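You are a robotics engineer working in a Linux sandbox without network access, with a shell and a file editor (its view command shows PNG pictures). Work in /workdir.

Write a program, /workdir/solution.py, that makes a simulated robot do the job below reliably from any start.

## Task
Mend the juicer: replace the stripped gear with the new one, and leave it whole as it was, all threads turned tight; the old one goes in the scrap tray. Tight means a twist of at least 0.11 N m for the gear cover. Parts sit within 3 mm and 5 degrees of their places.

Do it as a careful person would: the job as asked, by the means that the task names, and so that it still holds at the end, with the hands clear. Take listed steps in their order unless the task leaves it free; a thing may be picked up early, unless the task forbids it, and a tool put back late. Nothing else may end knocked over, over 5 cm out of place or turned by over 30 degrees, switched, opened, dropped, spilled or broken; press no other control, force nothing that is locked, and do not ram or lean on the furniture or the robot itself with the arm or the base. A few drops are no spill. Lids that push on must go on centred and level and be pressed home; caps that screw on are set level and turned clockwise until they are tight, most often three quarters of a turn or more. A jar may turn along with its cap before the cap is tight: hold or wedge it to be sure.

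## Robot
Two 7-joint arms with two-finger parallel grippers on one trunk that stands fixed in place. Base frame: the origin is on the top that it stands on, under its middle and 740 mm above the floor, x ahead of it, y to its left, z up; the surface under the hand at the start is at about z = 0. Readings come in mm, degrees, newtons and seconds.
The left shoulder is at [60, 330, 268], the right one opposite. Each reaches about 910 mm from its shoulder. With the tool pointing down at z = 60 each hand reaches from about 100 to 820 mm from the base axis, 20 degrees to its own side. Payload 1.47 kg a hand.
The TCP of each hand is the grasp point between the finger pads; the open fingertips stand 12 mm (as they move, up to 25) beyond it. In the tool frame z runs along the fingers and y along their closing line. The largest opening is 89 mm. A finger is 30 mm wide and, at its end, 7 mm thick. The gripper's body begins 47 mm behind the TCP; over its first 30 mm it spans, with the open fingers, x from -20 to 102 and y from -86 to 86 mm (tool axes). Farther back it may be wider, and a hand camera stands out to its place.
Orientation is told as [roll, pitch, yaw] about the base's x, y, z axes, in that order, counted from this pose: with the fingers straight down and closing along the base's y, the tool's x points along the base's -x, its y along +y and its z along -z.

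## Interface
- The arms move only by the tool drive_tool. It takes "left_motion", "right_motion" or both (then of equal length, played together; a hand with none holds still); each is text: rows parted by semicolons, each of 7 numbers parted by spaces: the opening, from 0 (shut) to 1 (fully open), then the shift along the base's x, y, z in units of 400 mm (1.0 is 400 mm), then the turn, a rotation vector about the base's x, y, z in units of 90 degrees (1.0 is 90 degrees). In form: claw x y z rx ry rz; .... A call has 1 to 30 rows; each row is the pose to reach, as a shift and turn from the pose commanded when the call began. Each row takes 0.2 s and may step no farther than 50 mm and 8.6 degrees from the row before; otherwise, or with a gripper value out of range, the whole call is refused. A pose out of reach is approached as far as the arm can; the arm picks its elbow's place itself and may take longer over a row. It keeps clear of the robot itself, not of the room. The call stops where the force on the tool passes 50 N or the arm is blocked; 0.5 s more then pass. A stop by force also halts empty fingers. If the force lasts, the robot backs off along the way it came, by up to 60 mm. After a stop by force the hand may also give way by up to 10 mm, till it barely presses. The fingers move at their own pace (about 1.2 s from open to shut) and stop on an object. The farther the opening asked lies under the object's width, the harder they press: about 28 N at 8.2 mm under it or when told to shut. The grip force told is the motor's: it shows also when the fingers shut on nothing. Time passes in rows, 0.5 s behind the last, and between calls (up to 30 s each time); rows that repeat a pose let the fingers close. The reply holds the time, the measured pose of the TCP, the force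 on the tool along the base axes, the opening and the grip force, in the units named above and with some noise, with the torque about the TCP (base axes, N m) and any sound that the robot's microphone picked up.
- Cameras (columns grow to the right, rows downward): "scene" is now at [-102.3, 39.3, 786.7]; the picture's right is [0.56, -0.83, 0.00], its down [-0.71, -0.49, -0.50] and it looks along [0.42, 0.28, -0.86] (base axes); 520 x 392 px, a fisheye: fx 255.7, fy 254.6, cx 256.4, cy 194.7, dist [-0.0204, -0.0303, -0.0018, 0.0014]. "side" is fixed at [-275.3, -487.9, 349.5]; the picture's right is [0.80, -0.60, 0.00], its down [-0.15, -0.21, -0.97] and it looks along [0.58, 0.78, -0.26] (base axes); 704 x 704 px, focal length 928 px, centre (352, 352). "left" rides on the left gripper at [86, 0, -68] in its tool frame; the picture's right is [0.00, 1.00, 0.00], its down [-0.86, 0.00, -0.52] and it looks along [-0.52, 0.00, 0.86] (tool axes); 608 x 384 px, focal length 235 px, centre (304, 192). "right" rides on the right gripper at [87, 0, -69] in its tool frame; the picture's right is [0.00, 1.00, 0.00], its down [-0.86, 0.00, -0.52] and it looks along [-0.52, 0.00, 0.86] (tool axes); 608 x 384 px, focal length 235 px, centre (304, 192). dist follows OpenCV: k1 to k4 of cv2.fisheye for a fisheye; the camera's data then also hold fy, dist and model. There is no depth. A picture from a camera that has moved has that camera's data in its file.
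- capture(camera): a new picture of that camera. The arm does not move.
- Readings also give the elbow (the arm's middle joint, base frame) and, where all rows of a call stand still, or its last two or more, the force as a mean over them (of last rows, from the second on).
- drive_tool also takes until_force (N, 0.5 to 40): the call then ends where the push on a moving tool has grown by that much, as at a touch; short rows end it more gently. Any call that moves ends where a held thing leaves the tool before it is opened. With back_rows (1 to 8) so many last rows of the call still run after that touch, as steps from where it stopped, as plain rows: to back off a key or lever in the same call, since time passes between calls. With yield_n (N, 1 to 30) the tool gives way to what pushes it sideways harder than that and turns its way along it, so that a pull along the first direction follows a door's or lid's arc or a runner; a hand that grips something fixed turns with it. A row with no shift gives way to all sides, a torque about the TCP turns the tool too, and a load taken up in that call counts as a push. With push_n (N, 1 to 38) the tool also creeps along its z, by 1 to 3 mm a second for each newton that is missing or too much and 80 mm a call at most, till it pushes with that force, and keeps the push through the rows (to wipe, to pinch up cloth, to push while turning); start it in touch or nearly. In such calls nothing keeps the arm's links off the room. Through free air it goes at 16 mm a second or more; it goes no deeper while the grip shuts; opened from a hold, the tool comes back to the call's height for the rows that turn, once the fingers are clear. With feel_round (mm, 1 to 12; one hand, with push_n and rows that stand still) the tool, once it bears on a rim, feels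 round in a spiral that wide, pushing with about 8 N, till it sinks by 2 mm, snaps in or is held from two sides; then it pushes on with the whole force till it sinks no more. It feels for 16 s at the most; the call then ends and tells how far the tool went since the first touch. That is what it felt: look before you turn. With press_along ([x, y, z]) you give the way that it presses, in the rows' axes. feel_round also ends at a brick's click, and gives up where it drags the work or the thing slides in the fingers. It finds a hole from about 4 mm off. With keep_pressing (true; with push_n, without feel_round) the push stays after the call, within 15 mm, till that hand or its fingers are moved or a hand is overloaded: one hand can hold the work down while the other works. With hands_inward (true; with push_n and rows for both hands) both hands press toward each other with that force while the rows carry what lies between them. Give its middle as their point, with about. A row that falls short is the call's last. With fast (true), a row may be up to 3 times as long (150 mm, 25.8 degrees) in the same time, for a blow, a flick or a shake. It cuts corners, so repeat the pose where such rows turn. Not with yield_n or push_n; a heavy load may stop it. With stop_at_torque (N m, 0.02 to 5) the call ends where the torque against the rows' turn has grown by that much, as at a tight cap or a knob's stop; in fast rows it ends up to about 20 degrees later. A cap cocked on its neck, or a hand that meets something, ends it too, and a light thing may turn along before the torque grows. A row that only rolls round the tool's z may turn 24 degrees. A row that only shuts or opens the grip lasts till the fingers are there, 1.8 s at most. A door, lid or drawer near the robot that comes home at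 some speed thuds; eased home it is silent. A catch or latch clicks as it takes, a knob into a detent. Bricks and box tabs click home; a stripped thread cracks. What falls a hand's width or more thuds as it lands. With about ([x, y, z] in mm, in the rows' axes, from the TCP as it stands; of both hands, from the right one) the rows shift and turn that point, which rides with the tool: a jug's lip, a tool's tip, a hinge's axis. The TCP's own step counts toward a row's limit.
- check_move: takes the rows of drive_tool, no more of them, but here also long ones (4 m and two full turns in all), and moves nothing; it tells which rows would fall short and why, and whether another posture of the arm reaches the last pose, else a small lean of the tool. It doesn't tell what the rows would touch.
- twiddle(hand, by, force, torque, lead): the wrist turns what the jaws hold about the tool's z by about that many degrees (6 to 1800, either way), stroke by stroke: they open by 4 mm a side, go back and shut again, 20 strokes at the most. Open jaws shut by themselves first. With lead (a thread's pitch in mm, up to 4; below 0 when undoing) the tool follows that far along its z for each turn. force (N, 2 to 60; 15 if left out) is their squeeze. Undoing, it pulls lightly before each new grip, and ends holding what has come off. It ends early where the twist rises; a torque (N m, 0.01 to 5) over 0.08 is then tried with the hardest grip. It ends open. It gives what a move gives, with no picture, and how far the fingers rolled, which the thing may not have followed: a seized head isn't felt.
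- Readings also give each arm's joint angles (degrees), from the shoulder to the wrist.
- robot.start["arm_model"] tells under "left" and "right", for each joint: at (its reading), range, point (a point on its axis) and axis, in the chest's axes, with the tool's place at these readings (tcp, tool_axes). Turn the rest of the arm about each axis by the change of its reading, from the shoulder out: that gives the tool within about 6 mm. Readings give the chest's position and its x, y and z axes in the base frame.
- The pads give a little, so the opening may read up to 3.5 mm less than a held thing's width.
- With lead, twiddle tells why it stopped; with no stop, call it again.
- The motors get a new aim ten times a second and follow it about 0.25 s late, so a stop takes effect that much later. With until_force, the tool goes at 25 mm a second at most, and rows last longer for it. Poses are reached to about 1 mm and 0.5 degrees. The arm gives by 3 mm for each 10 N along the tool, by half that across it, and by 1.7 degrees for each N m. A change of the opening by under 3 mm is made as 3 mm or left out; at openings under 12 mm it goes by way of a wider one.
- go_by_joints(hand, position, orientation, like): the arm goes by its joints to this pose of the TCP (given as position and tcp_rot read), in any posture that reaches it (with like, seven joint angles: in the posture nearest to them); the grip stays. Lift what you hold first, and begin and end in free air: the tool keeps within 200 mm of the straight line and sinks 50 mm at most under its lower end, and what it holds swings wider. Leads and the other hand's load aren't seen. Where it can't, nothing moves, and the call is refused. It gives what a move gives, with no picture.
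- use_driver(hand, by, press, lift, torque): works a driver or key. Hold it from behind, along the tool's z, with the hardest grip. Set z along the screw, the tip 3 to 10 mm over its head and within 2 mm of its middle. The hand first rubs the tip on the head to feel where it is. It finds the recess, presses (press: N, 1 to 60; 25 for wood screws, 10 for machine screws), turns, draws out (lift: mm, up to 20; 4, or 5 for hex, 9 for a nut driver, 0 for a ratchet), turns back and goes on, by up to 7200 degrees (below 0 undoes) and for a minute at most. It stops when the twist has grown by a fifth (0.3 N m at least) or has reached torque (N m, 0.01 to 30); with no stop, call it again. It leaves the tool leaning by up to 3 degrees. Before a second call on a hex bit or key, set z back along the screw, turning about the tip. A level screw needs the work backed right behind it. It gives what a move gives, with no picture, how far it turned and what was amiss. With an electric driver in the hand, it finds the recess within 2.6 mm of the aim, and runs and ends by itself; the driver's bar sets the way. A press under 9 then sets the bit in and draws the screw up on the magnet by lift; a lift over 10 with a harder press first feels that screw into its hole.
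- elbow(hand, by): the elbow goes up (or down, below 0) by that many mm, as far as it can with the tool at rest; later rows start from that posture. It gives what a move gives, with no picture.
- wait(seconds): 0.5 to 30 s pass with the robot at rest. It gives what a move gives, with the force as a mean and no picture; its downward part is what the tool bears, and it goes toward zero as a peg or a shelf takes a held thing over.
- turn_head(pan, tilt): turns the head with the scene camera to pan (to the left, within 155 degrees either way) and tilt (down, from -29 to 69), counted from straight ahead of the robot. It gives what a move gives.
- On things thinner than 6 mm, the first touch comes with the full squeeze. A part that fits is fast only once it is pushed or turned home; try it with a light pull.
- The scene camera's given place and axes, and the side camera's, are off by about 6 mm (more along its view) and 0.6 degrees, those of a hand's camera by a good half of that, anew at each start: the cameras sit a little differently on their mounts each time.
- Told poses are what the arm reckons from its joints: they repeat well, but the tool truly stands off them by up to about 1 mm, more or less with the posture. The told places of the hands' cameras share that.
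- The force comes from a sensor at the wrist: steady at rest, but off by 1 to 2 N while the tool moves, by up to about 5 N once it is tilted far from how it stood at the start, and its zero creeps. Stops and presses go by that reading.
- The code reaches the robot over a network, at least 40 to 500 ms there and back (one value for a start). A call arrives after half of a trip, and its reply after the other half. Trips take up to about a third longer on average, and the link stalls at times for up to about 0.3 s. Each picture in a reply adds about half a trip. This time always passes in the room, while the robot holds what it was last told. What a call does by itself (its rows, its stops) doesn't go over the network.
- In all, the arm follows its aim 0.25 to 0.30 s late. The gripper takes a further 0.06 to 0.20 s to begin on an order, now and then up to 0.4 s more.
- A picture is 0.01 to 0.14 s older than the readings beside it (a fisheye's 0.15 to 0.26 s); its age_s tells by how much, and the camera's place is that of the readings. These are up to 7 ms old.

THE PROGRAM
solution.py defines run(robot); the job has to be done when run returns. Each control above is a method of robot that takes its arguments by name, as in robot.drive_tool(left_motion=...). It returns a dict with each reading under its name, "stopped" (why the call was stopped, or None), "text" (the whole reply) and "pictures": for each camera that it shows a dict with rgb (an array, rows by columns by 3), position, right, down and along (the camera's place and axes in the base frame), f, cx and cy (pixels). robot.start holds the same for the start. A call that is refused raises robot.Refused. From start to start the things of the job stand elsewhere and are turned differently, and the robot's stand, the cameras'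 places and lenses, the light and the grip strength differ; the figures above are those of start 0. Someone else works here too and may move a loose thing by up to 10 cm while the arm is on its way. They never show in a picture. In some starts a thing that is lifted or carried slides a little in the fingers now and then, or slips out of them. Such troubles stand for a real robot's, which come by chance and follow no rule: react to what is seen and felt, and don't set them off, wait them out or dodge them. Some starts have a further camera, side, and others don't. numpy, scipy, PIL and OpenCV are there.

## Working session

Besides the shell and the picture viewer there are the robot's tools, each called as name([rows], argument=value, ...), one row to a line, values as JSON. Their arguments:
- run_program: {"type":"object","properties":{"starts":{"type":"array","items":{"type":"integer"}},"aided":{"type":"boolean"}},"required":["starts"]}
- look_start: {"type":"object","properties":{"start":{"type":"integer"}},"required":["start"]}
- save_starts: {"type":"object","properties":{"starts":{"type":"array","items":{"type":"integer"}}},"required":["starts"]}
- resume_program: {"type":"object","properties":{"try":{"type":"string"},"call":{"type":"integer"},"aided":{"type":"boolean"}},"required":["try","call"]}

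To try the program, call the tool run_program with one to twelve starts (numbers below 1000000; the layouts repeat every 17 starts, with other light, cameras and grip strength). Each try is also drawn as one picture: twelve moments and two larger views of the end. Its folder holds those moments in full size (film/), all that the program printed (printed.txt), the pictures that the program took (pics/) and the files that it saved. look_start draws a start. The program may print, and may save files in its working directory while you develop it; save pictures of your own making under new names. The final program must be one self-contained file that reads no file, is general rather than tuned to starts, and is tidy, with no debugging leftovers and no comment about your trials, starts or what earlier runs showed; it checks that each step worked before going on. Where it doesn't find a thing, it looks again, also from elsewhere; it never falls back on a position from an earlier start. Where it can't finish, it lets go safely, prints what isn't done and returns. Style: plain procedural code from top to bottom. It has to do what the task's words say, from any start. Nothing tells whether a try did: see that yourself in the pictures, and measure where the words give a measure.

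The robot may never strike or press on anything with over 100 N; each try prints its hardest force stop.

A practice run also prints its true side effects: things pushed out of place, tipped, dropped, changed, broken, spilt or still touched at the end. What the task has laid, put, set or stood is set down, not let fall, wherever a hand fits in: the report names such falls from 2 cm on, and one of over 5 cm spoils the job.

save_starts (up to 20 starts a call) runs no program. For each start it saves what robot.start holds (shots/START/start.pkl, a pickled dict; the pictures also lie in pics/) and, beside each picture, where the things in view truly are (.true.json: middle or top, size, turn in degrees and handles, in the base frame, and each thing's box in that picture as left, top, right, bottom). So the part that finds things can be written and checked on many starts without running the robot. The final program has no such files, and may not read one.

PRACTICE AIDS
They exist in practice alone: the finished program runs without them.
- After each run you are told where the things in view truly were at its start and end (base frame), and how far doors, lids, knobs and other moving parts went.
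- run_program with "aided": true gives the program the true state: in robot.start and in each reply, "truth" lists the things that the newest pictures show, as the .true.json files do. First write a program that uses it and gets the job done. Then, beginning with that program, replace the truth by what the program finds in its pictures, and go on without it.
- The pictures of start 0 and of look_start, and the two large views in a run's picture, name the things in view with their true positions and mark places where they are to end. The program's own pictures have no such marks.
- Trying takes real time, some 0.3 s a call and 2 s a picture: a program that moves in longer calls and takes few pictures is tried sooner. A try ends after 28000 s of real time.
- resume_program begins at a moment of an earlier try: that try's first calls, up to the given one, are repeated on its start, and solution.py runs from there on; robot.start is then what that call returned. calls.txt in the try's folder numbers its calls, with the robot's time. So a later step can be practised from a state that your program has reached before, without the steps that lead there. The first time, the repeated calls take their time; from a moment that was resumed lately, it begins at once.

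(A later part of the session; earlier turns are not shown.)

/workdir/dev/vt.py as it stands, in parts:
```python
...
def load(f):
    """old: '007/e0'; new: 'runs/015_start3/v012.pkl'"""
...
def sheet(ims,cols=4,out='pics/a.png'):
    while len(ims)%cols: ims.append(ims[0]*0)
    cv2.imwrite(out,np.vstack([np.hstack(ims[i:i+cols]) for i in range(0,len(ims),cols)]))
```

```bash
cd /workdir && cat src/50_job.py dev/hooks.py
```

```text
# ---------------------------------------------------------------- picking up and setting down

def over_handle():
    """Brings the hand over the jug's handle, in line with it. Gives the pose for the grip."""
    hand, opening = NOW['hand'], PARTS['jug']['opening']
    for _ in range(3):
        foot, handle, over = PLACES['jug'], JOB['handle'], look_height('jug')
        place = at_height(foot + HANDLE_GRIP * heading(handle), grip_height('jug'))
        _, yaw = reach_pose([(place, handle), (place, handle + 180)], over, opening, pile_of('jug'), np.array([0, 15]))
        inside = abs(wrap(yaw - handle)) < 90
        travel(at_height(foot + (50 if inside else 10) * heading(handle), over), yaw, opening)
        view = look()
        seen = recognise(view, 'jug', foot)
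        direction = None if seen is None else handle_direction(view, seen)
        if direction is None:
            break
        note_place('jug', seen)
        JOB['handle'] = direction
        if abs(wrap(direction - handle)) < 8 and apart(seen, foot) < 20:
            return (at_height(seen + HANDLE_GRIP * heading(direction), place[2]),
                    AIM[hand]['yaw'] + wrap(direction - handle))
    raise Trouble('the handle of the jug is not where it was')


def note_pin(view):
    """Notes which way the small gear's pin lies from the axis of the open juicer."""
    base = recognise(view, 'base', PLACES['base'], 20)
    if base is None:
        raise Trouble('the open base is not made out')
    PLACES['base'], JOB['pin'] = base, bearing(base, PLACES['old gear'])


def grip(name):
    """Finds a part, comes down round it and shuts the fingers on it."""
    hand, opening = NOW['hand'], PARTS[name]['opening']
    if name == 'jug':
        place, yaw = over_handle()
    else:
        view = examine(name)
        place, yaw = at_height(PLACES[name], grip_height(name)), AIM[hand]['yaw']
        if name == 'old gear' and name in BUILT:
            note_pin(view)
    over = AIM[hand]['place'][2]
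    above = min(top_of(pile_of(name)) + fingertip(opening) + 6, over)
    drive([(at_height(place, over), yaw), (at_height(place, above), yaw)], opening)
    if name in SMALL_GEARS:
        arrived = feel_down(place[2] - 3, 2.0, 2.5) and hand_height() < place[2] + 3.5
    else:
        arrived = not feel_down(place[2], 5.0, 4.0)
    if not arrived:
        raise Trouble('the fingers did not come down round the ' + name)
    shut_on(name)


def holding(name):
    return abs(NOW[NOW['hand'] + '_width'] - PARTS[name]['width']) < 3.5


def shut_on(name):
    set_fingers(0)
    if not holding(name):
        raise Trouble('the fingers did not shut on the ' + name)
    place, turn = tool_pose(NOW['hand'])
    HELD.update(name=name, foot=(PLACES[name] - place) @ turn * [1, 0, 1])


def check_hold():
    if not holding(HELD['name']):
        raise Trouble('the %s left the fingers' % HELD['name'])


def lift():
    """Draws the held part straight up, off whatever it sits on."""
    name, foot = HELD['name'], held_foot()
    if name in BUILT:
        BUILT.remove(name)
    clear = top_of(BUILT) if apart(foot, PLACES['base']) < 70 else 0
    stopped = set_height(max(clear + 18, foot[2] + 14) + HELD['foot'][2], pace=5.0, until_force=9.0, settle=0)
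    check_hold()
    if stopped:
        raise Trouble('the %s does not come up: %s' % (name, stopped))


def let_go(foot_z):
    """Opens the fingers round the part where it stands, and draws them up off it."""
    name = HELD['name']
    PLACES[name] = at_height(held_foot(), foot_z)
    if name == 'jug':
        JOB['handle'] = bearing(PLACES[name], AIM[NOW['hand']]['place'])
    set_fingers(PARTS[name]['opening'])
    HELD.clear()
    set_height(look_height(name), pace=20.0)


def set_down(place, yaw, floor):
    """Carries the held part to a pose at which it stands on a level floor, and leaves it there."""
    name = HELD['name']
    travel(place + [0, 0, 22], yaw)
    check_hold()
    touched = feel_down(place[2] - 8)
    check_hold()
    if not touched or hand_height() > place[2] + 16:
        ROOM['top'][apart(ROOM['grid'], held_foot()) < PARTS[name]['radius']] = LEVELS[2]
        ROOM.pop('gaps', None)
        raise Trouble('the %s did not come to stand' % name)
    let_go(floor)


def put_aside():
    options, costs = free_spots(HELD['name'])
    set_down(*reach_pose(options, options[0][0][2] + 60, hand_opening(), (), costs), 0.0)


def put_in_tray():
    """Carries the held gear to the tray, makes sure of where that stands and sets the gear down in its middle."""
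    liked = AIM[NOW['hand']]['yaw']
    yaws = liked + np.arange(0, 360, 15)
    for _ in range(3):
        floor = at_height(PLACES['tray'], TRAY_FLOOR)
        place, yaw = reach_pose([(hand_place(floor, yaw), yaw) for yaw in yaws], 170, hand_opening(), ['tray'],
                                turning_cost(yaws, liked))
        travel(at_height(place + 25 * heading(yaw), 170), yaw)
        check_hold()
        found = sightings(look(), 'tray', 0, floor, 160)
        PLACES['tray'] = found[0][1] if found and found[0][0] > 0.57 else search('tray', 0, [look('scene')])
        if apart(PLACES['tray'], floor) < 30:
            set_down(hand_place(at_height(PLACES['tray'], TRAY_FLOOR), yaw), yaw, TRAY_FLOOR)
            return
    raise Trouble('the tray does not stay in its place')


# ---------------------------------------------------------------- the cover's thread

def stroke_range():
    """The yaws between which the hand can turn over the cover: the best stretch, about half a turn at the most."""
    hand, opening = NOW['hand'], PARTS['cover']['opening']
    place, yaw = AIM[hand]['place'], AIM[hand]['yaw']
    ends = []
    for way in (-1, 1):
        turns = way * np.arange(15, 200, 15)
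        turns = turns[abs(wrist_angle(hand, place, yaw) - turns) < 168]
        refused = first_refused([(place, yaw)] + [(place, yaw + turn) for turn in turns], opening)
        turns = np.r_[0, turns][:None if refused is None else max(refused - 1, 1)]
        gaps = hand_clearance(np.tile(place, (len(turns), 1)), yaw + turns, opening, BUILT)
        narrow = np.flatnonzero(gaps < min(8, gaps[0] - 2))
        ends.append(turns[narrow[0] - 1] if len(narrow) else turns[-1])
    middle = np.clip(wrist_angle(hand, place, yaw), ends[0], ends[1])
    start = max(ends[0], min(middle - 97.5, ends[1] - 195))
    end = min(ends[1], start + 195)
    if end - start < 30:
        raise Trouble('there is no room to turn the cover')
    return yaw + start, yaw + end


def cover_height():
    """Where the cover's foot stands on its thread."""
    return PARTS['cover']['seat'] + THREAD_LEAD * np.clip(JOB['undone'], 0, THREAD_TURN) / 360


def regrip_cover(yaw):
    """Opens the fingers, turns the hand to this yaw and shuts them on the cover's knob again, centred."""
    hand = NOW['hand']
    note_place('cover', at_height(held_foot(), cover_height()))
    set_fingers(PARTS['cover']['opening'])
    HELD.clear()
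    height = COVER_GRIP + 0.5 + 0.4 * (cover_height() - PARTS['cover']['seat'])
    set_height(height, settle=0)
    if drive([(AIM[hand]['place'], yaw)], turn_pace=22.0):
        raise Trouble('the hand cannot turn over the cover')
    share, foot = fit_part(look(), PARTS['cover']['shape'], PLACES['cover'], 6.0, 2.0)
    if share < 0.5:
        raise Trouble('the cover is not under the hand')
    note_place('cover', foot)
    drive([(at_height(foot, height), yaw)])
    JOB['no twist'] = NOW[hand + '_moment'][2]
    shut_on('cover')


def turn_cover(by, **options):
    """Turns the gripped cover (above 0 undoes it) and follows its thread. Gives why it stopped short, or None."""
    aim = AIM[NOW['hand']]
    yaw = aim['yaw']
    rise = 0 if 'push_n' in options else THREAD_LEAD * by / 360
    stopped = drive([(aim['place'] + [0, 0, rise], yaw + by)], **options)
    JOB['undone'] += aim['yaw'] - yaw
    check_hold()
    return stopped


def unscrew():
    """Turns the gripped cover back, stroke by stroke, till a light pull takes it off."""
    hand = NOW['hand']
    start, end = stroke_range()
    while JOB['undone'] < THREAD_TURN + 400:
        if JOB['undone'] >= THREAD_TURN:
            height = AIM[hand]['place'][2]
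            if not set_height(height + 6, pace=1.0, until_force=3.0) and NOW[hand + '_force'][2] > -3:
                return
            set_height(height)
        if end - AIM[hand]['yaw'] < 0.8 * (end - start):
            regrip_cover(start)
        stopped = turn_cover(min(end - AIM[hand]['yaw'], max(THREAD_TURN + 25 - JOB['undone'], 90)), stop_at_torque=0.8)
        if stopped:
            raise Trouble('the cover does not turn: ' + stopped)
    raise Trouble('the cover does not come off')


def screw_tight():
    """Turns the gripped cover down its thread, at last in small steps with the twist read at rest, till it is tight."""
    hand = NOW['hand']
    start, end = stroke_range()
    regrip_cover(end)
    firm = 0.0
    while JOB['undone'] > -400:
        room, twist = AIM[hand]['yaw'] - start, NOW[hand + '_moment'][2] - JOB['no twist']
        if room < 20 and not firm or room < 3:
            regrip_cover(end)
        elif JOB['undone'] > 75:
            push = dict(push_n=3.0, settle=0) if JOB['undone'] > THREAD_TURN - 60 else {}
            if turn_cover(-min(room, 120 if push else JOB['undone'] - 60), stop_at_torque=0.2, **push):
                JOB['undone'] = min(JOB['undone'], 75)
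        else:
            step = 2.5 if twist > 0.04 else 6.0
            turn_cover(-step, settle=2)
            twist = NOW[hand + '_moment'][2] - JOB['no twist']
            firm = firm + step if twist > TIGHT - (0.03 if firm else 0) else 0.0
            if firm > step and twist > TIGHT + 0.1 or firm > 12 and twist > TIGHT + 0.02:
                JOB['undone'], JOB['twist'] = 0.0, twist
                return
    raise Trouble('the cover does not get tight')


# ---------------------------------------------------------------- building up

def widest_on_top():
    """The uppermost wide part of the juicer: the one by which it is found."""
    return next(name for name in ('jug', 'cover', 'base') if name in BUILT)


def seat_of(name):
    """Where a part's foot belongs."""
    axis = PLACES[widest_on_top()]
    if name in SMALL_GEARS:
        axis = axis + PIN_RADIUS * heading(JOB['pin'])
    return at_height(axis, cover_height() if name == 'cover' else PARTS[name]['seat'])


def look_at_seat(yaw, over):
    """With a part in the hand, makes sure of where the juicer stands and how it is turned."""
    top = widest_on_top()
    for _ in range(3):
        foot = PLACES[top]
        travel(at_height(foot + 60 * heading(yaw), max(over, look_height(top))), yaw)
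        check_hold()
        view = look()
        seen = recognise(view, top, foot)
        if seen is None:
            break
        note_place(top, seen)
        if apart(seen, foot) < 15:
            pin = pin_direction(view, seen) if top == 'base' else None
            if pin is not None and abs(wrap(pin - JOB['pin'])) > 2:
                JOB['pin'] = pin
            return
    raise Trouble('the juicer is not where it was')


def bring_to_seat():
    """Carries the held part to the juicer and lowers it home over its pin or shaft."""
    hand, name = NOW['hand'], HELD['name']
    over = top_of(BUILT) + 20 + HELD['foot'][2]
    liked = JOB['pin'] + (0 if HELD['foot'][0] > 0 else 180) if name == 'jug' else ROOM['yaws']['base']
    yaws = liked + np.arange(0, 1 if name == 'jug' else 360, 15)
    _, yaw = reach_pose([(hand_place(seat_of(name), yaw), yaw) for yaw in yaws], over, hand_opening(), BUILT,
                        turning_cost(yaws, liked))
    if name != 'jug':
        look_at_seat(yaw, over)
    place = hand_place(seat_of(name), yaw)
    travel(at_height(place, over), yaw)
    check_hold()
    home = place[2] + PARTS[name]['slack']
    touched = feel_down(place[2] - 6)
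    for remedy in ('push', 'feel', 'feel'):
        check_hold()
        if not touched or hand_height() < home:
            break
        if remedy == 'push':
            set_height(hand_height() - 3, pace=1.0, until_force=5.0)
        else:
            drive([(AIM[hand]['place'], AIM[hand]['yaw'])], feel_round=3.0, push_n=6.0)
            set_height(hand_height() + 1.5)
        touched = NOW[hand + '_force'][2] > 3 or feel_down(place[2] - 6)
    check_hold()
    if not touched or hand_height() > home:
        raise Trouble('the %s does not go home' % name)
    PLACES[name] = seat_of(name)
    BUILT.append(name)
    note_place(name, at_height(held_foot(), PLACES[name][2]))


def fitted(name):
    """Whether a part is on the juicer as it has to be in the end."""
    if name == 'cover':
        return name in BUILT and JOB['undone'] == 0 and JOB['twist'] >= TIGHT
    if name == 'jug':
        return name in BUILT and abs(wrap(JOB['handle'] - JOB['pin'])) < 3.5
    return name in BUILT


# ---------------------------------------------------------------- mishaps

def check_part(name):
    """Looks at a part from close by and notes whether it sits on the juicer or lies in the tray."""
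    view = examine(name)
    if name == 'old gear':
        JOB['scrapped'] = colour_share(view, 'red', PLACES[name] + ring(22, 0)) > 0.6
    if name == 'jug':
        direction = handle_direction(view, PLACES[name])
        if direction is None and 'handle' not in JOB:
            find_handle()
        elif direction is not None:
            JOB['handle'] = direction


def find_again(name, near):
    """Looks for a part that is not where it was thought to be: on the juicer, in the tray or on the table."""
    hand = NOW['hand']
    if name in BUILT:
        return
    heights = [0.0]
    if apart(near, PLACES['base']) < 130:
        heights.append(seat_of(name)[2])
    set_height(min(330, highest_reach(hand, AIM[hand]['place'])))
    foot = recognise(look(), name, near, 220, heights)
    if foot is None:
        foot = search(name, 0, [look('scene')])
    PLACES[name] = foot
    if foot[2] > 40 and apart(foot, seat_of(name)) < 5:
        BUILT.append(name)
    if name == 'jug':
        JOB.pop('handle', None)


def free_the_hand():
    """Sets down what the hand still holds, or opens it where the part is fast, and draws it up."""
    hand = NOW['hand']
    if HELD and holding(HELD['name']):
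        name = HELD['name']
        if name == 'cover' and name in BUILT:
            let_go(cover_height())
        else:
            lift()
            put_aside()
        return
    opening = PARTS[HELD['name']]['opening'] if HELD else max(AIM[hand]['opening'], NOW[hand + '_width'] + 8)
    if HELD:
        PLACES[HELD['name']] = at_height(held_foot(), 0)
    HELD.clear()
    set_fingers(opening)
    set_height(max(hand_height(), min(260, highest_reach(hand, AIM[hand]['place']))), pace=20.0)


def recover(name):
    """After a mishap with a part: frees the hand, and finds the part and the juicer again."""
    free_the_hand()
    find_again(name, PLACES[name])
    check_part(name)
    if name not in BUILT:
        examine(widest_on_top())


# ---------------------------------------------------------------- the job

def awkwardness(hand, place):
    reach = apart(place, SHOULDER[hand])
    return max(320 - reach, 0) + 4 * max(reach - 645, 0) + abs(reach - 480) / 50


def can_fetch(hand, name):
    return 180 < apart(PLACES[name], SHOULDER[hand]) < 690


def survey(robot):
    """Finds the juicer, the new gear and the tray, picks the hand for the job and parks the other one."""
    views = [make_view(robot.start['pictures'][camera], camera) for camera in ('scene', 'left', 'right')]
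    for view in views:
        carve(view)
    NOW['hand'] = min(SHOULDER, key=lambda hand: abs(AIM[hand]['place'][1]))
    juicer = search('jug', PARTS['jug']['seat'], views)
    for name in BUILT:
        PLACES[name] = at_height(juicer, PARTS[name]['seat'])
    NOW['hand'] = JOB['main hand'] = min(SHOULDER, key=lambda hand: awkwardness(hand, juicer))
    ROOM['known'].append((juicer, 85))
    ROOM.pop('gaps', None)
    park('left' if NOW['hand'] == 'right' else 'right')
    scene = look('scene')
    calibrate('jug')
    for name in BUILT:
        PLACES[name] = at_height(PLACES['jug'], PARTS[name]['seat'])
    views = [scene, look()]
    JOB['handle'] = handle_direction(views[1], PLACES['jug'])
    if JOB['handle'] is None:
        del JOB['handle']
        find_handle()
    JOB['pin'] = JOB['handle']
    PLACES['old gear'] = seat_of('old gear')
    for name in ('new gear', 'tray'):
        PLACES[name] = search(name, 0, views)
        ROOM['known'].append((PLACES[name], PARTS[name]['radius'] + 12))
    ROOM.pop('gaps', None)


def next_move():
    """The part to handle next and where it has to go; None when the job is done."""
    if 'new gear' not in BUILT and not can_fetch(JOB['main hand'], 'new gear'):
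        return 'new gear', 'table'
    if 'old gear' in BUILT[:-1]:
        return BUILT[-1], 'table'
    if not JOB['scrapped']:
        return 'old gear', 'tray'
    return next(((name, 'base') for name in ASSEMBLY if not fitted(name)), None)


def pick_hand(name, goal):
    """Sets that hand to work which can fetch the part and, if possible, bring it to its goal."""
    able = [hand for hand in SHOULDER if can_fetch(hand, name)]
    if not able:
        raise Trouble('neither hand reaches the ' + name)
    if NOW['hand'] != max(able, key=lambda hand: (goal == 'tray' and can_fetch(hand, goal), hand == JOB['main hand'])):
        change_hands()
    if not MOUNT[NOW['hand']].any():
        calibrate(name)


def move(name, goal):
    """Brings a part to the table, the tray or the base, and checks that it is there."""
    pick_hand(name, goal)
    grip(name)
    if name == 'cover' and name in BUILT and goal == 'table':
        unscrew()
    if name != 'cover' or name not in BUILT or goal == 'table':
        lift()
        if goal == 'base' and NOW['hand'] == JOB['main hand']:
            bring_to_seat()
        elif goal == 'tray' and can_fetch(NOW['hand'], 'tray'):
            put_in_tray()
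        else:
            put_aside()
    if name == 'cover' and HELD:
        JOB['undone'] = min(JOB['undone'], THREAD_TURN)
        screw_tight()
    if HELD:
        let_go(PARTS[name]['seat'])
    check_part(name)


def mend(robot):
    survey(robot)
    mishaps = 0
    while next_move():
        name, goal = next_move()
        try:
            move(name, goal)
            continue
        except Trouble as trouble:
            failure = trouble
        while failure:
            mishaps += 1
            if mishaps > 8:
                raise failure
            try:
                failure = recover(name)
            except Trouble as trouble:
                failure = trouble


def run(robot):
    for table in (NOW, AIM, ROOM, PLACES, HELD, JOB):
        table.clear()
    NOW.update(robot.start, robot=robot)
    MOUNT.update({camera: np.zeros(6) for camera in ('scene', 'left', 'right')})
    for hand in SHOULDER:
        place, turn = tool_pose(hand)
        AIM[hand] = dict(place=place, turn=turn, yaw=NOW[hand + '_tcp_rot'][2], opening=FULL_OPENING)
    grid = plane((250, 0), 800, CELL, 0)
    ROOM.update(grid=grid, top=np.full(grid.shape[:2], float(LEVELS[-1])), known=[], yaws={}, lookouts=0)
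    BUILT[:] = ['base', 'old gear', 'drive gear', 'cover', 'jug', 'cone']
    JOB.update(undone=0.0, twist=0.0, scrapped=False)
    try:
        mend(robot)
        print('Done; the cover took a twist of %.2f N m.' % JOB['twist'])
    except Trouble as trouble:
        print('Not done:', trouble)
    free_the_hand()


# ================= development hooks =================
import pickle, time, traceback, sys
DEV = dict(n=0, calls=0, log=open('log.txt', 'w'), truth={}, depth=0, stack=[], cpu=0)
TRUE = {'base': 'juicer base', 'old gear': 'stripped gear', 'new gear': 'new gear', 'drive gear': 'drive gear', 'cover': 'gear cover', 'jug': 'strainer', 'cone': 'juicing cone', 'tray': 'scrap tray'}
def dlog(*a):
    print(*a, file=DEV['log']); DEV['log'].flush()
def fmt(x):
    if isinstance(x, dict): return '{..}'
    if isinstance(x, np.ndarray): return '[' + ' '.join('%.1f' % v for v in x.ravel()[:6]) + ']'
    if isinstance(x, (float, np.floating)): return '%.2f' % x
    if isinstance(x, (list, tuple)): return '(' + ' '.join(fmt(v) for v in x[:4]) + ')'
    return str(x)[:70]
_order = order
def order(control, **kw):
    r = _order(control, **kw); DEV['calls'] += 1
    DEV['last'] = r
    if 'clock' in r: DEV['clock'] = r['clock']
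    h = NOW.get('hand') or 'right'
    ex = [l for l in r['text'].split('\n') if not l.startswith(('left_', 'right_', 'clock', 'chest', 'head')) and 'joints allow' not in l and 'as much as was asked' not in l]
    opts = {k: (v if not isinstance(v, str) or len(v) < 12 else v.count(';') + 1) for k, v in kw.items()}
    if control in ('capture', 'check_move'):
        dlog('   ' * DEV['depth'] + '#%d %s' % (DEV['calls'], control), ' | '.join(ex)[:200] if control != 'capture' else 'v%03d' % DEV['n'])
    else:
        dlog('   ' * DEV['depth'] + '#%d t%.1f %s' % (DEV['calls'], DEV['clock'], control[:5]), fmt(list(opts.items())), NOW[h + '_position'], NOW[h + '_tcp_rot'], 'F', NOW[h + '_force'], 'M', NOW[h + '_moment'], 'w', NOW[h + '_width'], 'J7', NOW[h + '_joint angles'][6], ' | '.join(ex)[:260])
    for t in r.get('truth') or []:
        if 'centre' not in t: continue
        key = t['name']
        if key in TRUE.values() or key == 'juice jug' or 'gear' in key and 'planet' not in key and key not in ('ring gear', 'gear board'):
            old = DEV['truth'].get(key); now = (np.array(t['centre']), t['tilt'], t['yaw'], t['foot_top_z'][0])
            held = TRUE.get(HELD.get('name')) == key or (HELD.get('name') == 'jug' and key == 'juice jug')
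            if held and control == 'drive_tool':
                p, R = tool_pose(h); dlog('   ' * DEV['depth'] + '      H', key, 'in tool', fmt((now[0] - p) @ R), 'tilt', t['tilt'], 'footz', now[3])
            elif not held and (old is None or np.linalg.norm(now[0] - old[0]) > 1.5 or abs(now[1] - old[1]) > 1 or abs(wrap(now[2] - old[2])) > 3):
                dlog('   ' * DEV['depth'] + '      T', key, fmt(now[0]), 'tilt', t['tilt'], 'yaw', t['yaw'], 'footz', now[3], '' if old is None else 'moved %.0f' % np.linalg.norm(now[0] - old[0]))
            else: continue
            DEV['truth'][key] = now
    if control == 'capture':
        cam = kw['camera']
        pickle.dump(dict(pic=r['pictures'][cam], camera=cam, truth=r.get('truth'), mount=MOUNT[cam].copy(), places={k: v.copy() for k, v in PLACES.items()}, held=dict(HELD), stack=list(DEV['stack']), handle=JOB.get('handle'), pin=JOB.get('pin'), built=list(BUILT),
                         now={k: v for k, v in NOW.items() if k.startswith(('left_', 'right_', 'head', 'hand'))}), open('v%03d.pkl' % DEV['n'], 'wb'))
        DEV['n'] += 1
    return r
def traced(name, loud=False, quiet=False):
    f = globals().get(name)
    if f is None: return
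    def g(*a, **k):
        label = name + ' ' + ' '.join(fmt(x) for x in a if isinstance(x, (str, float, int, np.ndarray)))
        if not quiet: dlog('   ' * DEV['depth'] + '> ' + label)
        DEV['depth'] += 1; DEV['stack'].append(label)
        try:
            out = f(*a, **k)
        except BaseException as e:
            if not getattr(e, 'told', 0):
                e.told = 1; dlog('   ' * DEV['depth'] + '!! ' + repr(e)); print('t%.0f #%d' % (DEV.get('clock', 0), DEV['calls']), '!!', '/'.join(s.split(' [')[0].strip() for s in DEV['stack'])[-90:], str(e)[:110])
            raise
        finally:
            DEV['depth'] -= 1; DEV['stack'].pop()
        extra = ''
        if name == 'recognise' and out is not None:
            t = [t for t in DEV['last'].get('truth') or [] if t['name'] == TRUE[a[1]]]
            if t: extra = 'err ' + fmt(out[:2] - t[0]['centre'][:2])
        if name == 'calibrate': extra = fmt(MOUNT[NOW['hand']]); out = None; quiet_ = dlog('   ' * DEV['depth'] + '< calibrate', extra)
        if name == 'screw_tight': dlog('   ' * DEV['depth'] + '< screw_tight  = %.2f' % JOB['twist'])
        if out is not None or quiet: dlog('   ' * DEV['depth'] + '< ' + label + ' = ' + fmt(out), extra)
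        return out
    globals()[name] = g
for n in 'survey park change_hands calibrate move grip lift put_aside set_down let_go unscrew screw_tight regrip_cover put_in_tray bring_to_seat look_at_seat examine search over_handle check_part find_handle free_the_hand clear_the_way look_round stroke_range recover find_again stand_up set_free measure_held'.split(): traced(n)
for n in 'recognise handle_direction pin_direction'.split(): traced(n, quiet=True)
_run = run
def run(robot):
    t = time.time(); DEV['clock'] = 0
    try: _run(robot)
    except Exception: print(traceback.format_exc()[-700:]); dlog(traceback.format_exc())
    pickle.dump(ROOM.get('top'), open('top.pkl', 'wb'))
    print('end', DEV['calls'], 'calls', DEV['n'], 'pics', round(time.time() - t), 's real; cpu', round(time.process_time()))
```

```bash
cd /workdir && ls; ls dev; cat dev/vt.py dev/lg.sh dev/t2.py dev/col3.py; ls runs | tail -30; ls shots | tr '\n' ' '
```

```text
build.sh
dev
pics
runs
shots
solution.py
src
start0
cal0.npy
col.py
col2.py
col3.py
dims.py
e1.py
e10.py
e11.py
e12.py
e13.py
e14.py
e2.py
e3.py
e4.py
e5.py
e6.py
e7.py
e8.py
e9.py
hooks.py
lg.sh
lib0.py
mont.py
seat.py
slides.py
t1.py
t2.py
t3.py
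t4.py
t5.py
t6.py
t7.py
unwrap.py
vt.py
import pickle,sys,glob,json
for f in ['00_head','10_motion','20_vision','30_room','40_finding']: exec(open(f'/workdir/src/{f}.py').read())
CAL0=np.load('/workdir/dev/cal0.npy')[:6]
MOUNT.update(scene=np.zeros(6),left=np.zeros(6),right=CAL0)
def load(f):
    """old: '007/e0'; new: 'runs/015_start3/v012.pkl'"""
    if f.endswith('.pkl'):
        d=pickle.load(open(f,'rb')); NOW.update(d['now']); cam=d['camera']
        v=make_view(d['pic'],cam); v['dev']=d; BUILT[:]=d.get('built',[]); MOUNT[cam]=d['mount']; v['name']=f.split('/')[-2][:3]+'s'+f.split('/')[-2].split('start')[1]+'/'+f.split('/')[-1][:-4]
    else:
        d=pickle.load(open('runs/'+f.replace('/','_start0/')+'.pkl','rb')); NOW.update(d['r']); MOUNT['right']=CAL0
        v=make_view(d['pic'],'right'); v['name']=f
    v['truth']={t['name']:t for t in d['truth'] or []}
    return v
def draw(v,shape,foot,size=230,sc=2,mask=True):
    im=v['rgb'][:,:,::-1].astype(np.uint8).copy()
    if mask: im[v['clear']==0,0]=90
    im=cv2.resize(im,None,fx=sc,fy=sc,interpolation=cv2.INTER_CUBIC)
    P,_,_=outline(v,shape,foot); px=project(v,foot+P)
    for u in px: cv2.circle(im,tuple(int(k) for k in np.round((u+.5)*sc-.5)),1,(255,0,255),-1)
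    c=(px.min(0)+px.max(0))/2*sc; c=np.clip(c,size*0.6,[im.shape[1]-size*.6,im.shape[0]-size*.6])
    im=cv2.getRectSubPix(im,(size*2,size*2),(int(c[0])+.5,int(c[1])+.5)); cv2.putText(im,v['name'],(4,14),0,.5,(0,255,255)); return im
def sheet(ims,cols=4,out='pics/a.png'):
    while len(ims)%cols: ims.append(ims[0]*0)
    cv2.imwrite(out,np.vstack([np.hstack(ims[i:i+cols]) for i in range(0,len(ims),cols)]))
#!/bin/bash
# lg.sh run start [from-call] [lines]
f=/workdir/runs/$1_start$2/log.txt
sed -e "s/^ *//" -e "s/(\(left\|right\)_motion /(/" -e "s/, / /g" -e 's/-0\.0\b/0/g' -e 's/\.0\b//g' $f | grep -v '^< fit_part' | awk -v s="#${3:-1} " 'index($0,s)==1{p=1} p' | head -${4:-80} | cut -c1-${5:-210}
import pickle,json,time
for f in ['00_head','10_motion','20_vision','30_room','40_finding']: exec(open(f'src/{f}.py').read())
ims=[]
for s in range(17):
    st=pickle.load(open(f'shots/{s}/start.pkl','rb')); NOW.update(st); PLACES.clear(); ROOM.clear()
    for c in('scene','left','right'): MOUNT[c]=np.zeros(6)
    ROOM['grid']=plane((250,0),800,CELL,0); ROOM['top']=np.full(ROOM['grid'].shape[:2],float(LEVELS[-1])); ROOM['known']=[]
    t=time.time()
    vs=[make_view(st['pictures'][c],c) for c in('scene','left','right')]
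    for v in vs: carve(v)
    T={t['name']:np.array(t['centre']) for c in('scene','left','right','side') for t in json.load(open(f'shots/{s}/pics/000_{c}.true.json'))['things'] if 'centre' in t}
    if 'scrap tray' not in T: T['scrap tray']=[np.array(t['top']) for c in('scene','left','right','side') for t in json.load(open(f'shots/{s}/pics/000_{c}.true.json'))['things'] if t['name']=='press scrap'][0]
    out=[]
    for n,z,tn in(('jug',89,'juicer base'),('new gear',0,'new gear'),('tray',0,'scrap tray')):
        L=[(round(float(sc*(1 if n=='tray' else fit_part(v,PARTS[n]['shape'],f,8)[0]*(1 if n!='jug' else 0.3+0.7*sample(v['is']['white'],project(v,f+ring(10,85))[None]).mean()))),2),int(apart(f,T[tn])),v['camera'][0]) for v in vs for sc,f in sightings(v,n,z,np.array([300.,0,0]),520) if gap_at(-1,f)>0 and sc>0.33]
        L.sort(reverse=True); out.append(' '.join('%.2f/%d%s'%x for x in L[:3])+' X '+' '.join('%.2f%s'%(x[0],x[2]) for x in L if x[1]>30)[:12])
    f=sightings(vs[0],'jug',89,T['juicer base'],50)[0][1]; h=handle_direction(vs[0],f)
    print(s,' | '.join(out),h and round(h),round(time.time()-t,1))
    im=cv2.applyColorMap((ROOM['top']/280*255).astype(np.uint8),cv2.COLORMAP_VIRIDIS); im[abs(room_gaps()[-1])<6]=(0,0,255)
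    ims.append(im[::-1,::-1][30:280])
ims.append(ims[0]*0)
cv2.imwrite('pics/a.png',np.vstack([np.hstack(ims[i:i+6]) for i in (0,6,12)]))
exec(open('dev/vt.py').read())
import random
fs=sorted(glob.glob('runs/01[69]_start*/v*.pkl')); random.seed(1); random.shuffle(fs)
S={k:[] for k in ('floor','rim','tray','trayrim','cone','cover','old','new','drive','base')}
for f in fs[:420]:
    v=load(f); T=v['truth']; d=v['dev']
    if d['camera']=='scene' or not d['mount'].any() or d['held']: continue
    def add(k,pts):
        px=project(v,pts)[None]; ok=sample(v['clear'],px)[0]>.99
        if ok.mean()>.7: S[k].append(sample(v['tint'],px)[0][ok])
    def foot(n): return np.r_[T[n]['centre'][:2],T[n]['foot_top_z'][0]]
    near=lambda n: n in T and apart(foot(n),v['at'])<130 and T[n]['tilt']<3
    if near('strainer'):
        p=foot('strainer')-[0,0,44]; add('floor',p+ring(38,50,24)); add('rim',p+ring(59.3,71.8,24))
    if near('scrap tray'): add('tray',foot('scrap tray')+ring(28,4,24))
    if near('juicing cone'): add('cone',foot('juicing cone')+ring(18,38,24))
    if near('gear cover') and foot('gear cover')[2]<5: add('cover',foot('gear cover')+ring(42,28,24))
    if near('drive gear') and foot('drive gear')[2]<5: add('drive',foot('drive gear')+ring(19,7,24))
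    if near('stripped gear') and ('drive gear' not in BUILT) and 'built' in d: add('old',foot('stripped gear')+ring(12,6,24))
    if near('new gear') and foot('new gear')[2]<5: add('new',foot('new gear')+ring(12,6,24))
im=np.full((800,900,3),255,np.uint8)
cols=dict(floor=(0,140,255),rim=(0,70,140),tray=(0,0,220),cone=(200,200,0),cover=(120,120,120),old=(0,200,200),new=(255,0,255),drive=(0,0,0))
def uv(r,b): return int(750+r*450),int(650-b*400)
for k,c in cols.items():
    for r,b,_ in np.vstack(S[k]): cv2.circle(im,uv(r,b),1,c,-1)
    print(k,len(S[k]),np.percentile(np.vstack(S[k]),[2,50,98],axis=0).round(2).T.tolist())
for x in np.arange(-1.6,.3,.2): cv2.line(im,uv(x,-.4),uv(x,1.6),(200,200,200)); cv2.putText(im,'%.1f'%x,uv(x,-.33),0,.4,0)
for y in np.arange(-.2,1.6,.2): cv2.line(im,uv(-1.7,y),uv(.3,y),(200,200,200)); cv2.putText(im,'%.1f'%y,uv(.22,y),0,.4,0)
cv2.imwrite('pics/a.png',im)
014_start8
015_start0
015_start16
015_start5
016_start0
016_start1
016_start10
016_start11
016_start2
016_start3
016_start4
016_start5
016_start6
016_start7
016_start8
016_start9
017_start1
018_start1
019_start0
019_start12
019_start13
019_start14
019_start15
019_start16
019_start19
019_start20
019_start21
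019_start22
019_start23
019_start6
0 1 10 11 12 13 14 15 16 2 3 4 5 6 7 8 9 
```

View /workdir/start0/pics/000_scene.png

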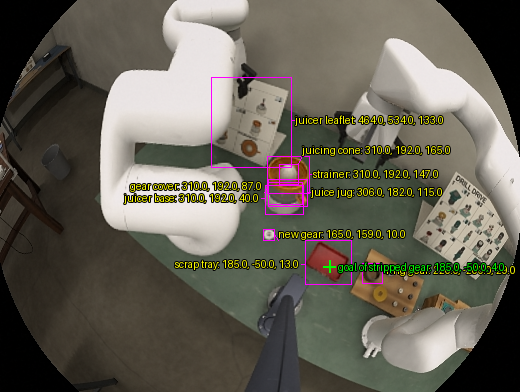

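```bash
cd /workdir && ls runs/019_start12 | grep -v '^v[0-9]' ; for s in 0 6 12 13 14 15 16 20 21; do echo "== $s"; grep -n -E "T juicer base|T juice jug|> screw_tight|< screw_tight|< pin_direction|> move jug" runs/019_start$s/log.txt | sed -e 's/  */ /g' | cut -c1-110 | tail -12; done
```

```text
calls.txt
film
film.png
log.txt
pics
printed.txt
solution.py
top.pkl
== 0
6: T juicer base [310.0 192.0 40.0] tilt 0 yaw -115.0 footz 0.0 
8: T juice jug [306.0 182.0 115.0] tilt 0 yaw -115.0 footz 89.0 
71:> move jug table
280: < pin_direction [311.2 191.1 0.0] = -115.62 
317: < pin_direction [311.3 191.2 0.0] = -114.85 
354: < pin_direction [311.1 191.2 0.0] = -114.59 
361: > screw_tight 
430: < screw_tight = 0.19
442:> move jug base
== 6
6: T juicer base [310.0 -61.0 40.0] tilt 0 yaw 74.0 footz 0.0 
8: T juice jug [313.0 -51.0 115.0] tilt 0 yaw 74.0 footz 89.0 
75:> move jug table
274: < pin_direction [310.9 -61.9 0.0] = None 
321: < pin_direction [310.7 -61.8 0.0] = None 
365: < pin_direction [310.6 -61.9 0.0] = None 
372: > screw_tight 
444: < screw_tight = 0.19
456:> move jug base
== 12
6: T juicer base [347.0 184.0 40.0] tilt 0 yaw -108.0 footz 0.0 
8: T juice jug [344.0 174.0 115.0] tilt 0 yaw -108.0 footz 89.0 
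71:> move jug table
278: < pin_direction [347.0 184.2 0.0] = -107.82 
325: < pin_direction [346.9 184.3 0.0] = -107.32 
366: < pin_direction [346.3 184.0 0.0] = -107.07 
373: > screw_tight 
442: < screw_tight = 0.20
454:> move jug base
== 13
75:> move jug table
90: T juicer base [330.0 -123.0 40.0] tilt 0 yaw 92.0 footz 0.0 moved 3
123: T juice jug [331.0 -114.0 120.0] tilt 4 yaw 92.0 footz 86.0 moved 6
129: T juice jug [329.0 -112.0 115.0] tilt 0 yaw 92.0 footz 89.0 moved 6
150:> move jug table
346: < pin_direction [329.3 -121.7 0.0] = None 
383: < pin_direction [329.3 -122.1 0.0] = None 
420: < pin_direction [329.5 -121.9 0.0] = None 
427: > screw_tight 
493: T juicer base [328.0 -123.0 40.0] tilt 0 yaw 90.0 footz 0.0 moved 2
502: < screw_tight = 0.19
514:> move jug base
== 14
6: T juicer base [406.0 -54.0 40.0] tilt 0 yaw 138.0 footz 0.0 
8: T juice jug [398.0 -46.0 115.0] tilt 0 yaw 138.0 footz 89.0 
75:> move jug table
272: < pin_direction [405.5 -52.7 0.0] = None 
309: < pin_direction [405.4 -52.9 0.0] = None 
346: < pin_direction [405.2 -53.0 0.0] = None 
353: > screw_tight 
402: T juicer base [405.0 -52.0 40.0] tilt 0 yaw 138.0 footz 0.0 moved 2
424: < screw_tight = 0.19
436:> move jug base
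== 15
6: T juicer base [193.0 58.0 40.0] tilt 0 yaw -52.0 footz 0.0 
9: T juice jug [199.0 49.0 115.0] tilt 0 yaw -52.0 footz 89.0 
72:> move jug table
312: < pin_direction [193.0 58.4 0.0] = -52.60 
359: < pin_direction [192.8 58.4 0.0] = -51.67 
400: < pin_direction [193.0 58.4 0.0] = None 
407: > screw_tight 
472: < screw_tight = 0.19
484:> move jug base
== 16
6: T juicer base [133.0 186.0 40.0] tilt 0 yaw -30.0 footz 0.0 
8: T juice jug [142.0 181.0 115.0] tilt 0 yaw -30.0 footz 89.0 
72:> move jug table
280: < pin_direction [132.8 186.1 0.0] = None 
317: < pin_direction [132.9 186.3 0.0] = None 
354: < pin_direction [133.2 186.6 0.0] = None 
361: > screw_tight 
440: < screw_tight = 0.17
452:> move jug base
== 20
6: T juicer base [241.0 227.0 40.0] tilt 0 yaw -93.0 footz 0.0 
8: T juice jug [240.0 216.0 115.0] tilt 0 yaw -93.0 footz 89.0 
71:> move jug table
288: < pin_direction [240.7 227.7 0.0] = -93.43 
335: < pin_direction [240.6 227.9 0.0] = -92.97 
376: < pin_direction [241.0 227.6 0.0] = -93.06 
383: > screw_tight 
454: < screw_tight = 0.18
466:> move jug base
== 21
6: T juicer base [311.0 186.0 40.0] tilt 0 yaw -97.0 footz 0.0 
8: T juice jug [310.0 175.0 115.0] tilt 0 yaw -97.0 footz 89.0 
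71:> move jug table
278: < pin_direction [311.1 186.4 0.0] = -97.83 
323: < pin_direction [311.1 186.4 0.0] = -97.46 
360: < pin_direction [310.9 186.0 0.0] = -97.18 
367: > screw_tight 
434: < screw_tight = 0.18
446:> move jug base
```

```bash
cd /workdir && grep -n -A200 '> screw_tight' runs/019_start14/log.txt | grep -v ' H ' | sed -e 's/  */ /g' -e 's/(\(left\|right\)_motion /(/' | grep -B22 '< screw_tight' | cut -c1-190; python - <<'E'
import json,glob
d=json.load(open('/workdir/shots/0/pics/000_scene.true.json'))
for t in d['things']:
    if t['name'] in('juicer base','gear cover','juice jug'): print(t)
print([k for k in d])
E
```

```text
387- #187 t330.9 drive ((1)) [406.4, -51.5, 129.2] [-0.1, 0.2, 15.0] F [0.0, 0.4, -0.2] M [-0.06, 0.0, -0.01] w 54.0 J7 -119.1 
388- #188 t333.3 drive ((8)) [405.4, -51.5, 129.1] [0.2, -0.2, -171.4] F [0.2, 0.2, -0.1] M [-0.03, 0.03, 0.0] w 54.0 J7 48.2 
389- #189 t334.5 drive ((2)) [405.9, -51.2, 129.2] [0.2, -0.2, -149.7] F [0.1, 0.4, -0.1] M [-0.05, 0.02, 0.0] w 54.0 J7 69.1 
390- #190 capture v032
391- #191 t336.0 drive ((2)) [405.9, -51.3, 129.3] [0.2, -0.2, -149.9] F [0.1, 0.2, -0.2] M [-0.04, 0.02, 0.0] w 54.0 J7 69.0 
392- #192 t337.8 drive ((2)) [406.0, -52.3, 129.5] [0.1, 0.1, -149.9] F [2.3, -2.5, -0.4] M [-0.04, 0.0, 0.01] w 38.9 J7 69.4 
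393- #193 t341.1 drive ((13) (stop_at_torque 0.20)) [405.3, -53.4, 128.6] [0.0, 0.2, 120.0] F [1.4, -3.9, -0.1] M [-0.26, 0.17, 0.02] w 38.9 J7 -17.3 
395- #194 t342.5 drive ((3)) [405.2, -53.5, 128.6] [0.0, 0.1, 113.9] F [1.1, -3.7, -0.5] M [-0.22, 0.11, 0.02] w 38.9 J7 -23.1 
397- #195 t343.9 drive ((3)) [405.1, -53.5, 128.5] [0.0, 0.2, 108.1] F [1.4, -3.9, -0.2] M [-0.2, 0.12, 0.02] w 38.9 J7 -28.7 
399- #196 t345.3 drive ((3)) [405.0, -53.6, 128.5] [0.0, 0.0, 102.1] F [1.1, -3.6, -0.1] M [-0.2, 0.11, 0.01] w 38.9 J7 -34.3 
401- #197 t346.8 drive ((3)) [404.8, -53.6, 128.4] [-0.1, 0.0, 95.7] F [1.2, -3.8, -0.1] M [-0.15, 0.11, 0.01] w 38.9 J7 -40.4 
402- T juicer base [405.0 -52.0 40.0] tilt 0 yaw 138.0 footz 0.0 moved 2
404- #198 t348.1 drive ((3)) [404.7, -53.6, 128.4] [-0.1, 0.0, 90.0] F [1.1, -4.1, -0.3] M [-0.14, 0.11, 0.02] w 38.9 J7 -45.9 
406- #199 t349.5 drive ((3)) [404.5, -53.6, 128.3] [-0.1, 0.0, 83.9] F [1.2, -3.9, -0.2] M [-0.15, 0.1, 0.05] w 38.9 J7 -51.8 
408- #200 t350.9 drive ((3)) [404.5, -53.5, 128.3] [-0.1, 0.1, 81.8] F [-0.7, -2.9, -0.2] M [-0.05, 0.03, 0.07] w 38.9 J7 -53.9 
410- #201 t352.3 drive ((3)) [404.5, -53.5, 128.3] [0.0, 0.0, 79.1] F [-0.7, -2.5, -0.1] M [-0.08, 0.05, 0.09] w 38.9 J7 -56.4 
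412- #202 t353.6 drive ((3)) [404.5, -53.5, 128.3] [0.0, 0.2, 76.7] F [-1.1, -3.0, -0.3] M [-0.09, 0.04, 0.11] w 38.9 J7 -58.8 
414- #203 t355.0 drive ((3)) [404.4, -53.5, 128.2] [0.0, -0.1, 74.2] F [-1.4, -3.0, -0.2] M [-0.16, 0.01, 0.13] w 38.9 J7 -61.0 
416- #204 t356.4 drive ((3)) [404.3, -53.5, 128.2] [0.0, 0.0, 71.6] F [-0.7, -2.5, -0.3] M [-0.06, 0.06, 0.11] w 38.9 J7 -63.5 
418- #205 t357.8 drive ((3)) [404.3, -53.5, 128.2] [0.0, -0.1, 69.0] F [-0.6, -2.4, -0.3] M [-0.18, 0.04, 0.17] w 38.9 J7 -65.9 
420- #206 t359.2 drive ((3)) [404.3, -53.4, 128.2] [0.0, 0.0, 67.0] F [-1.0, -2.4, -0.3] M [-0.14, 0.04, 0.18] w 38.9 J7 -68.0 
422- #207 t360.6 drive ((3)) [404.2, -53.3, 128.2] [0.0, 0.1, 64.2] F [-1.3, -3.1, -0.1] M [-0.12, 0.07, 0.19] w 38.9 J7 -70.7 
424- < screw_tight = 0.19
{'name': 'juicer base', 'centre': [310.0, 192.0, 40.0], 'size': [136.0, 136.0, 80.0], 'yaw': -115.0, 'tilt': 0, 'foot_top_z': [0.0, 81.0], 'box': [265, 185, 303, 214]}
{'name': 'juice jug', 'centre': [306.0, 182.0, 115.0], 'size': [178.0, 122.0, 52.0], 'yaw': -115.0, 'tilt': 0, 'foot_top_z': [89.0, 141.0], 'box': [268, 179, 307, 206]}
{'name': 'gear cover', 'centre': [310.0, 192.0, 87.0], 'size': [118.0, 118.0, 49.0], 'yaw': -115.0, 'tilt': 0, 'foot_top_z': [62.0, 111.0], 'box': [268, 182, 302, 204]}
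['time_s', 'things']
```

```bash
cd /workdir && cat > dev/show.py <<'E'
exec(open('dev/vt.py').read())
ims=[]
for f in sys.argv[1:]:
    v=load(f'runs/{f}.pkl'); im=v['rgb'][:,:,::-1].astype(np.uint8).copy()
    if im.shape[:2]!=(384,608): im=cv2.resize(im,(608,384))
    cv2.putText(im,v['name'],(4,14),0,.5,(0,255,255)); ims.append(im)
sheet(ims,2 if len(ims)<5 else 3)
E
grep -n "capture" runs/019_start14/log.txt | sed -n '22,40p' | sed 's/  */ /g' | tr '\n' ' '; python dev/show.py 019_start14/v003 019_start14/v025 019_start14/v028 019_start14/v033
```

```text
247: #118 capture v021 255: #121 capture v022 270: #128 capture v023 285: #135 capture v024 293: #138 capture v025 307: #145 capture v026 322: #152 capture v027 330: #155 capture v028 344: #162 capture v029 364: #172 capture v030 377: #181 capture v031 390: #190 capture v032 433: #212 capture v033 441: #215 capture v034 472: #228 capture v035 481: #231 capture v036 495: #238 capture v037 509: #245 capture v038 
```

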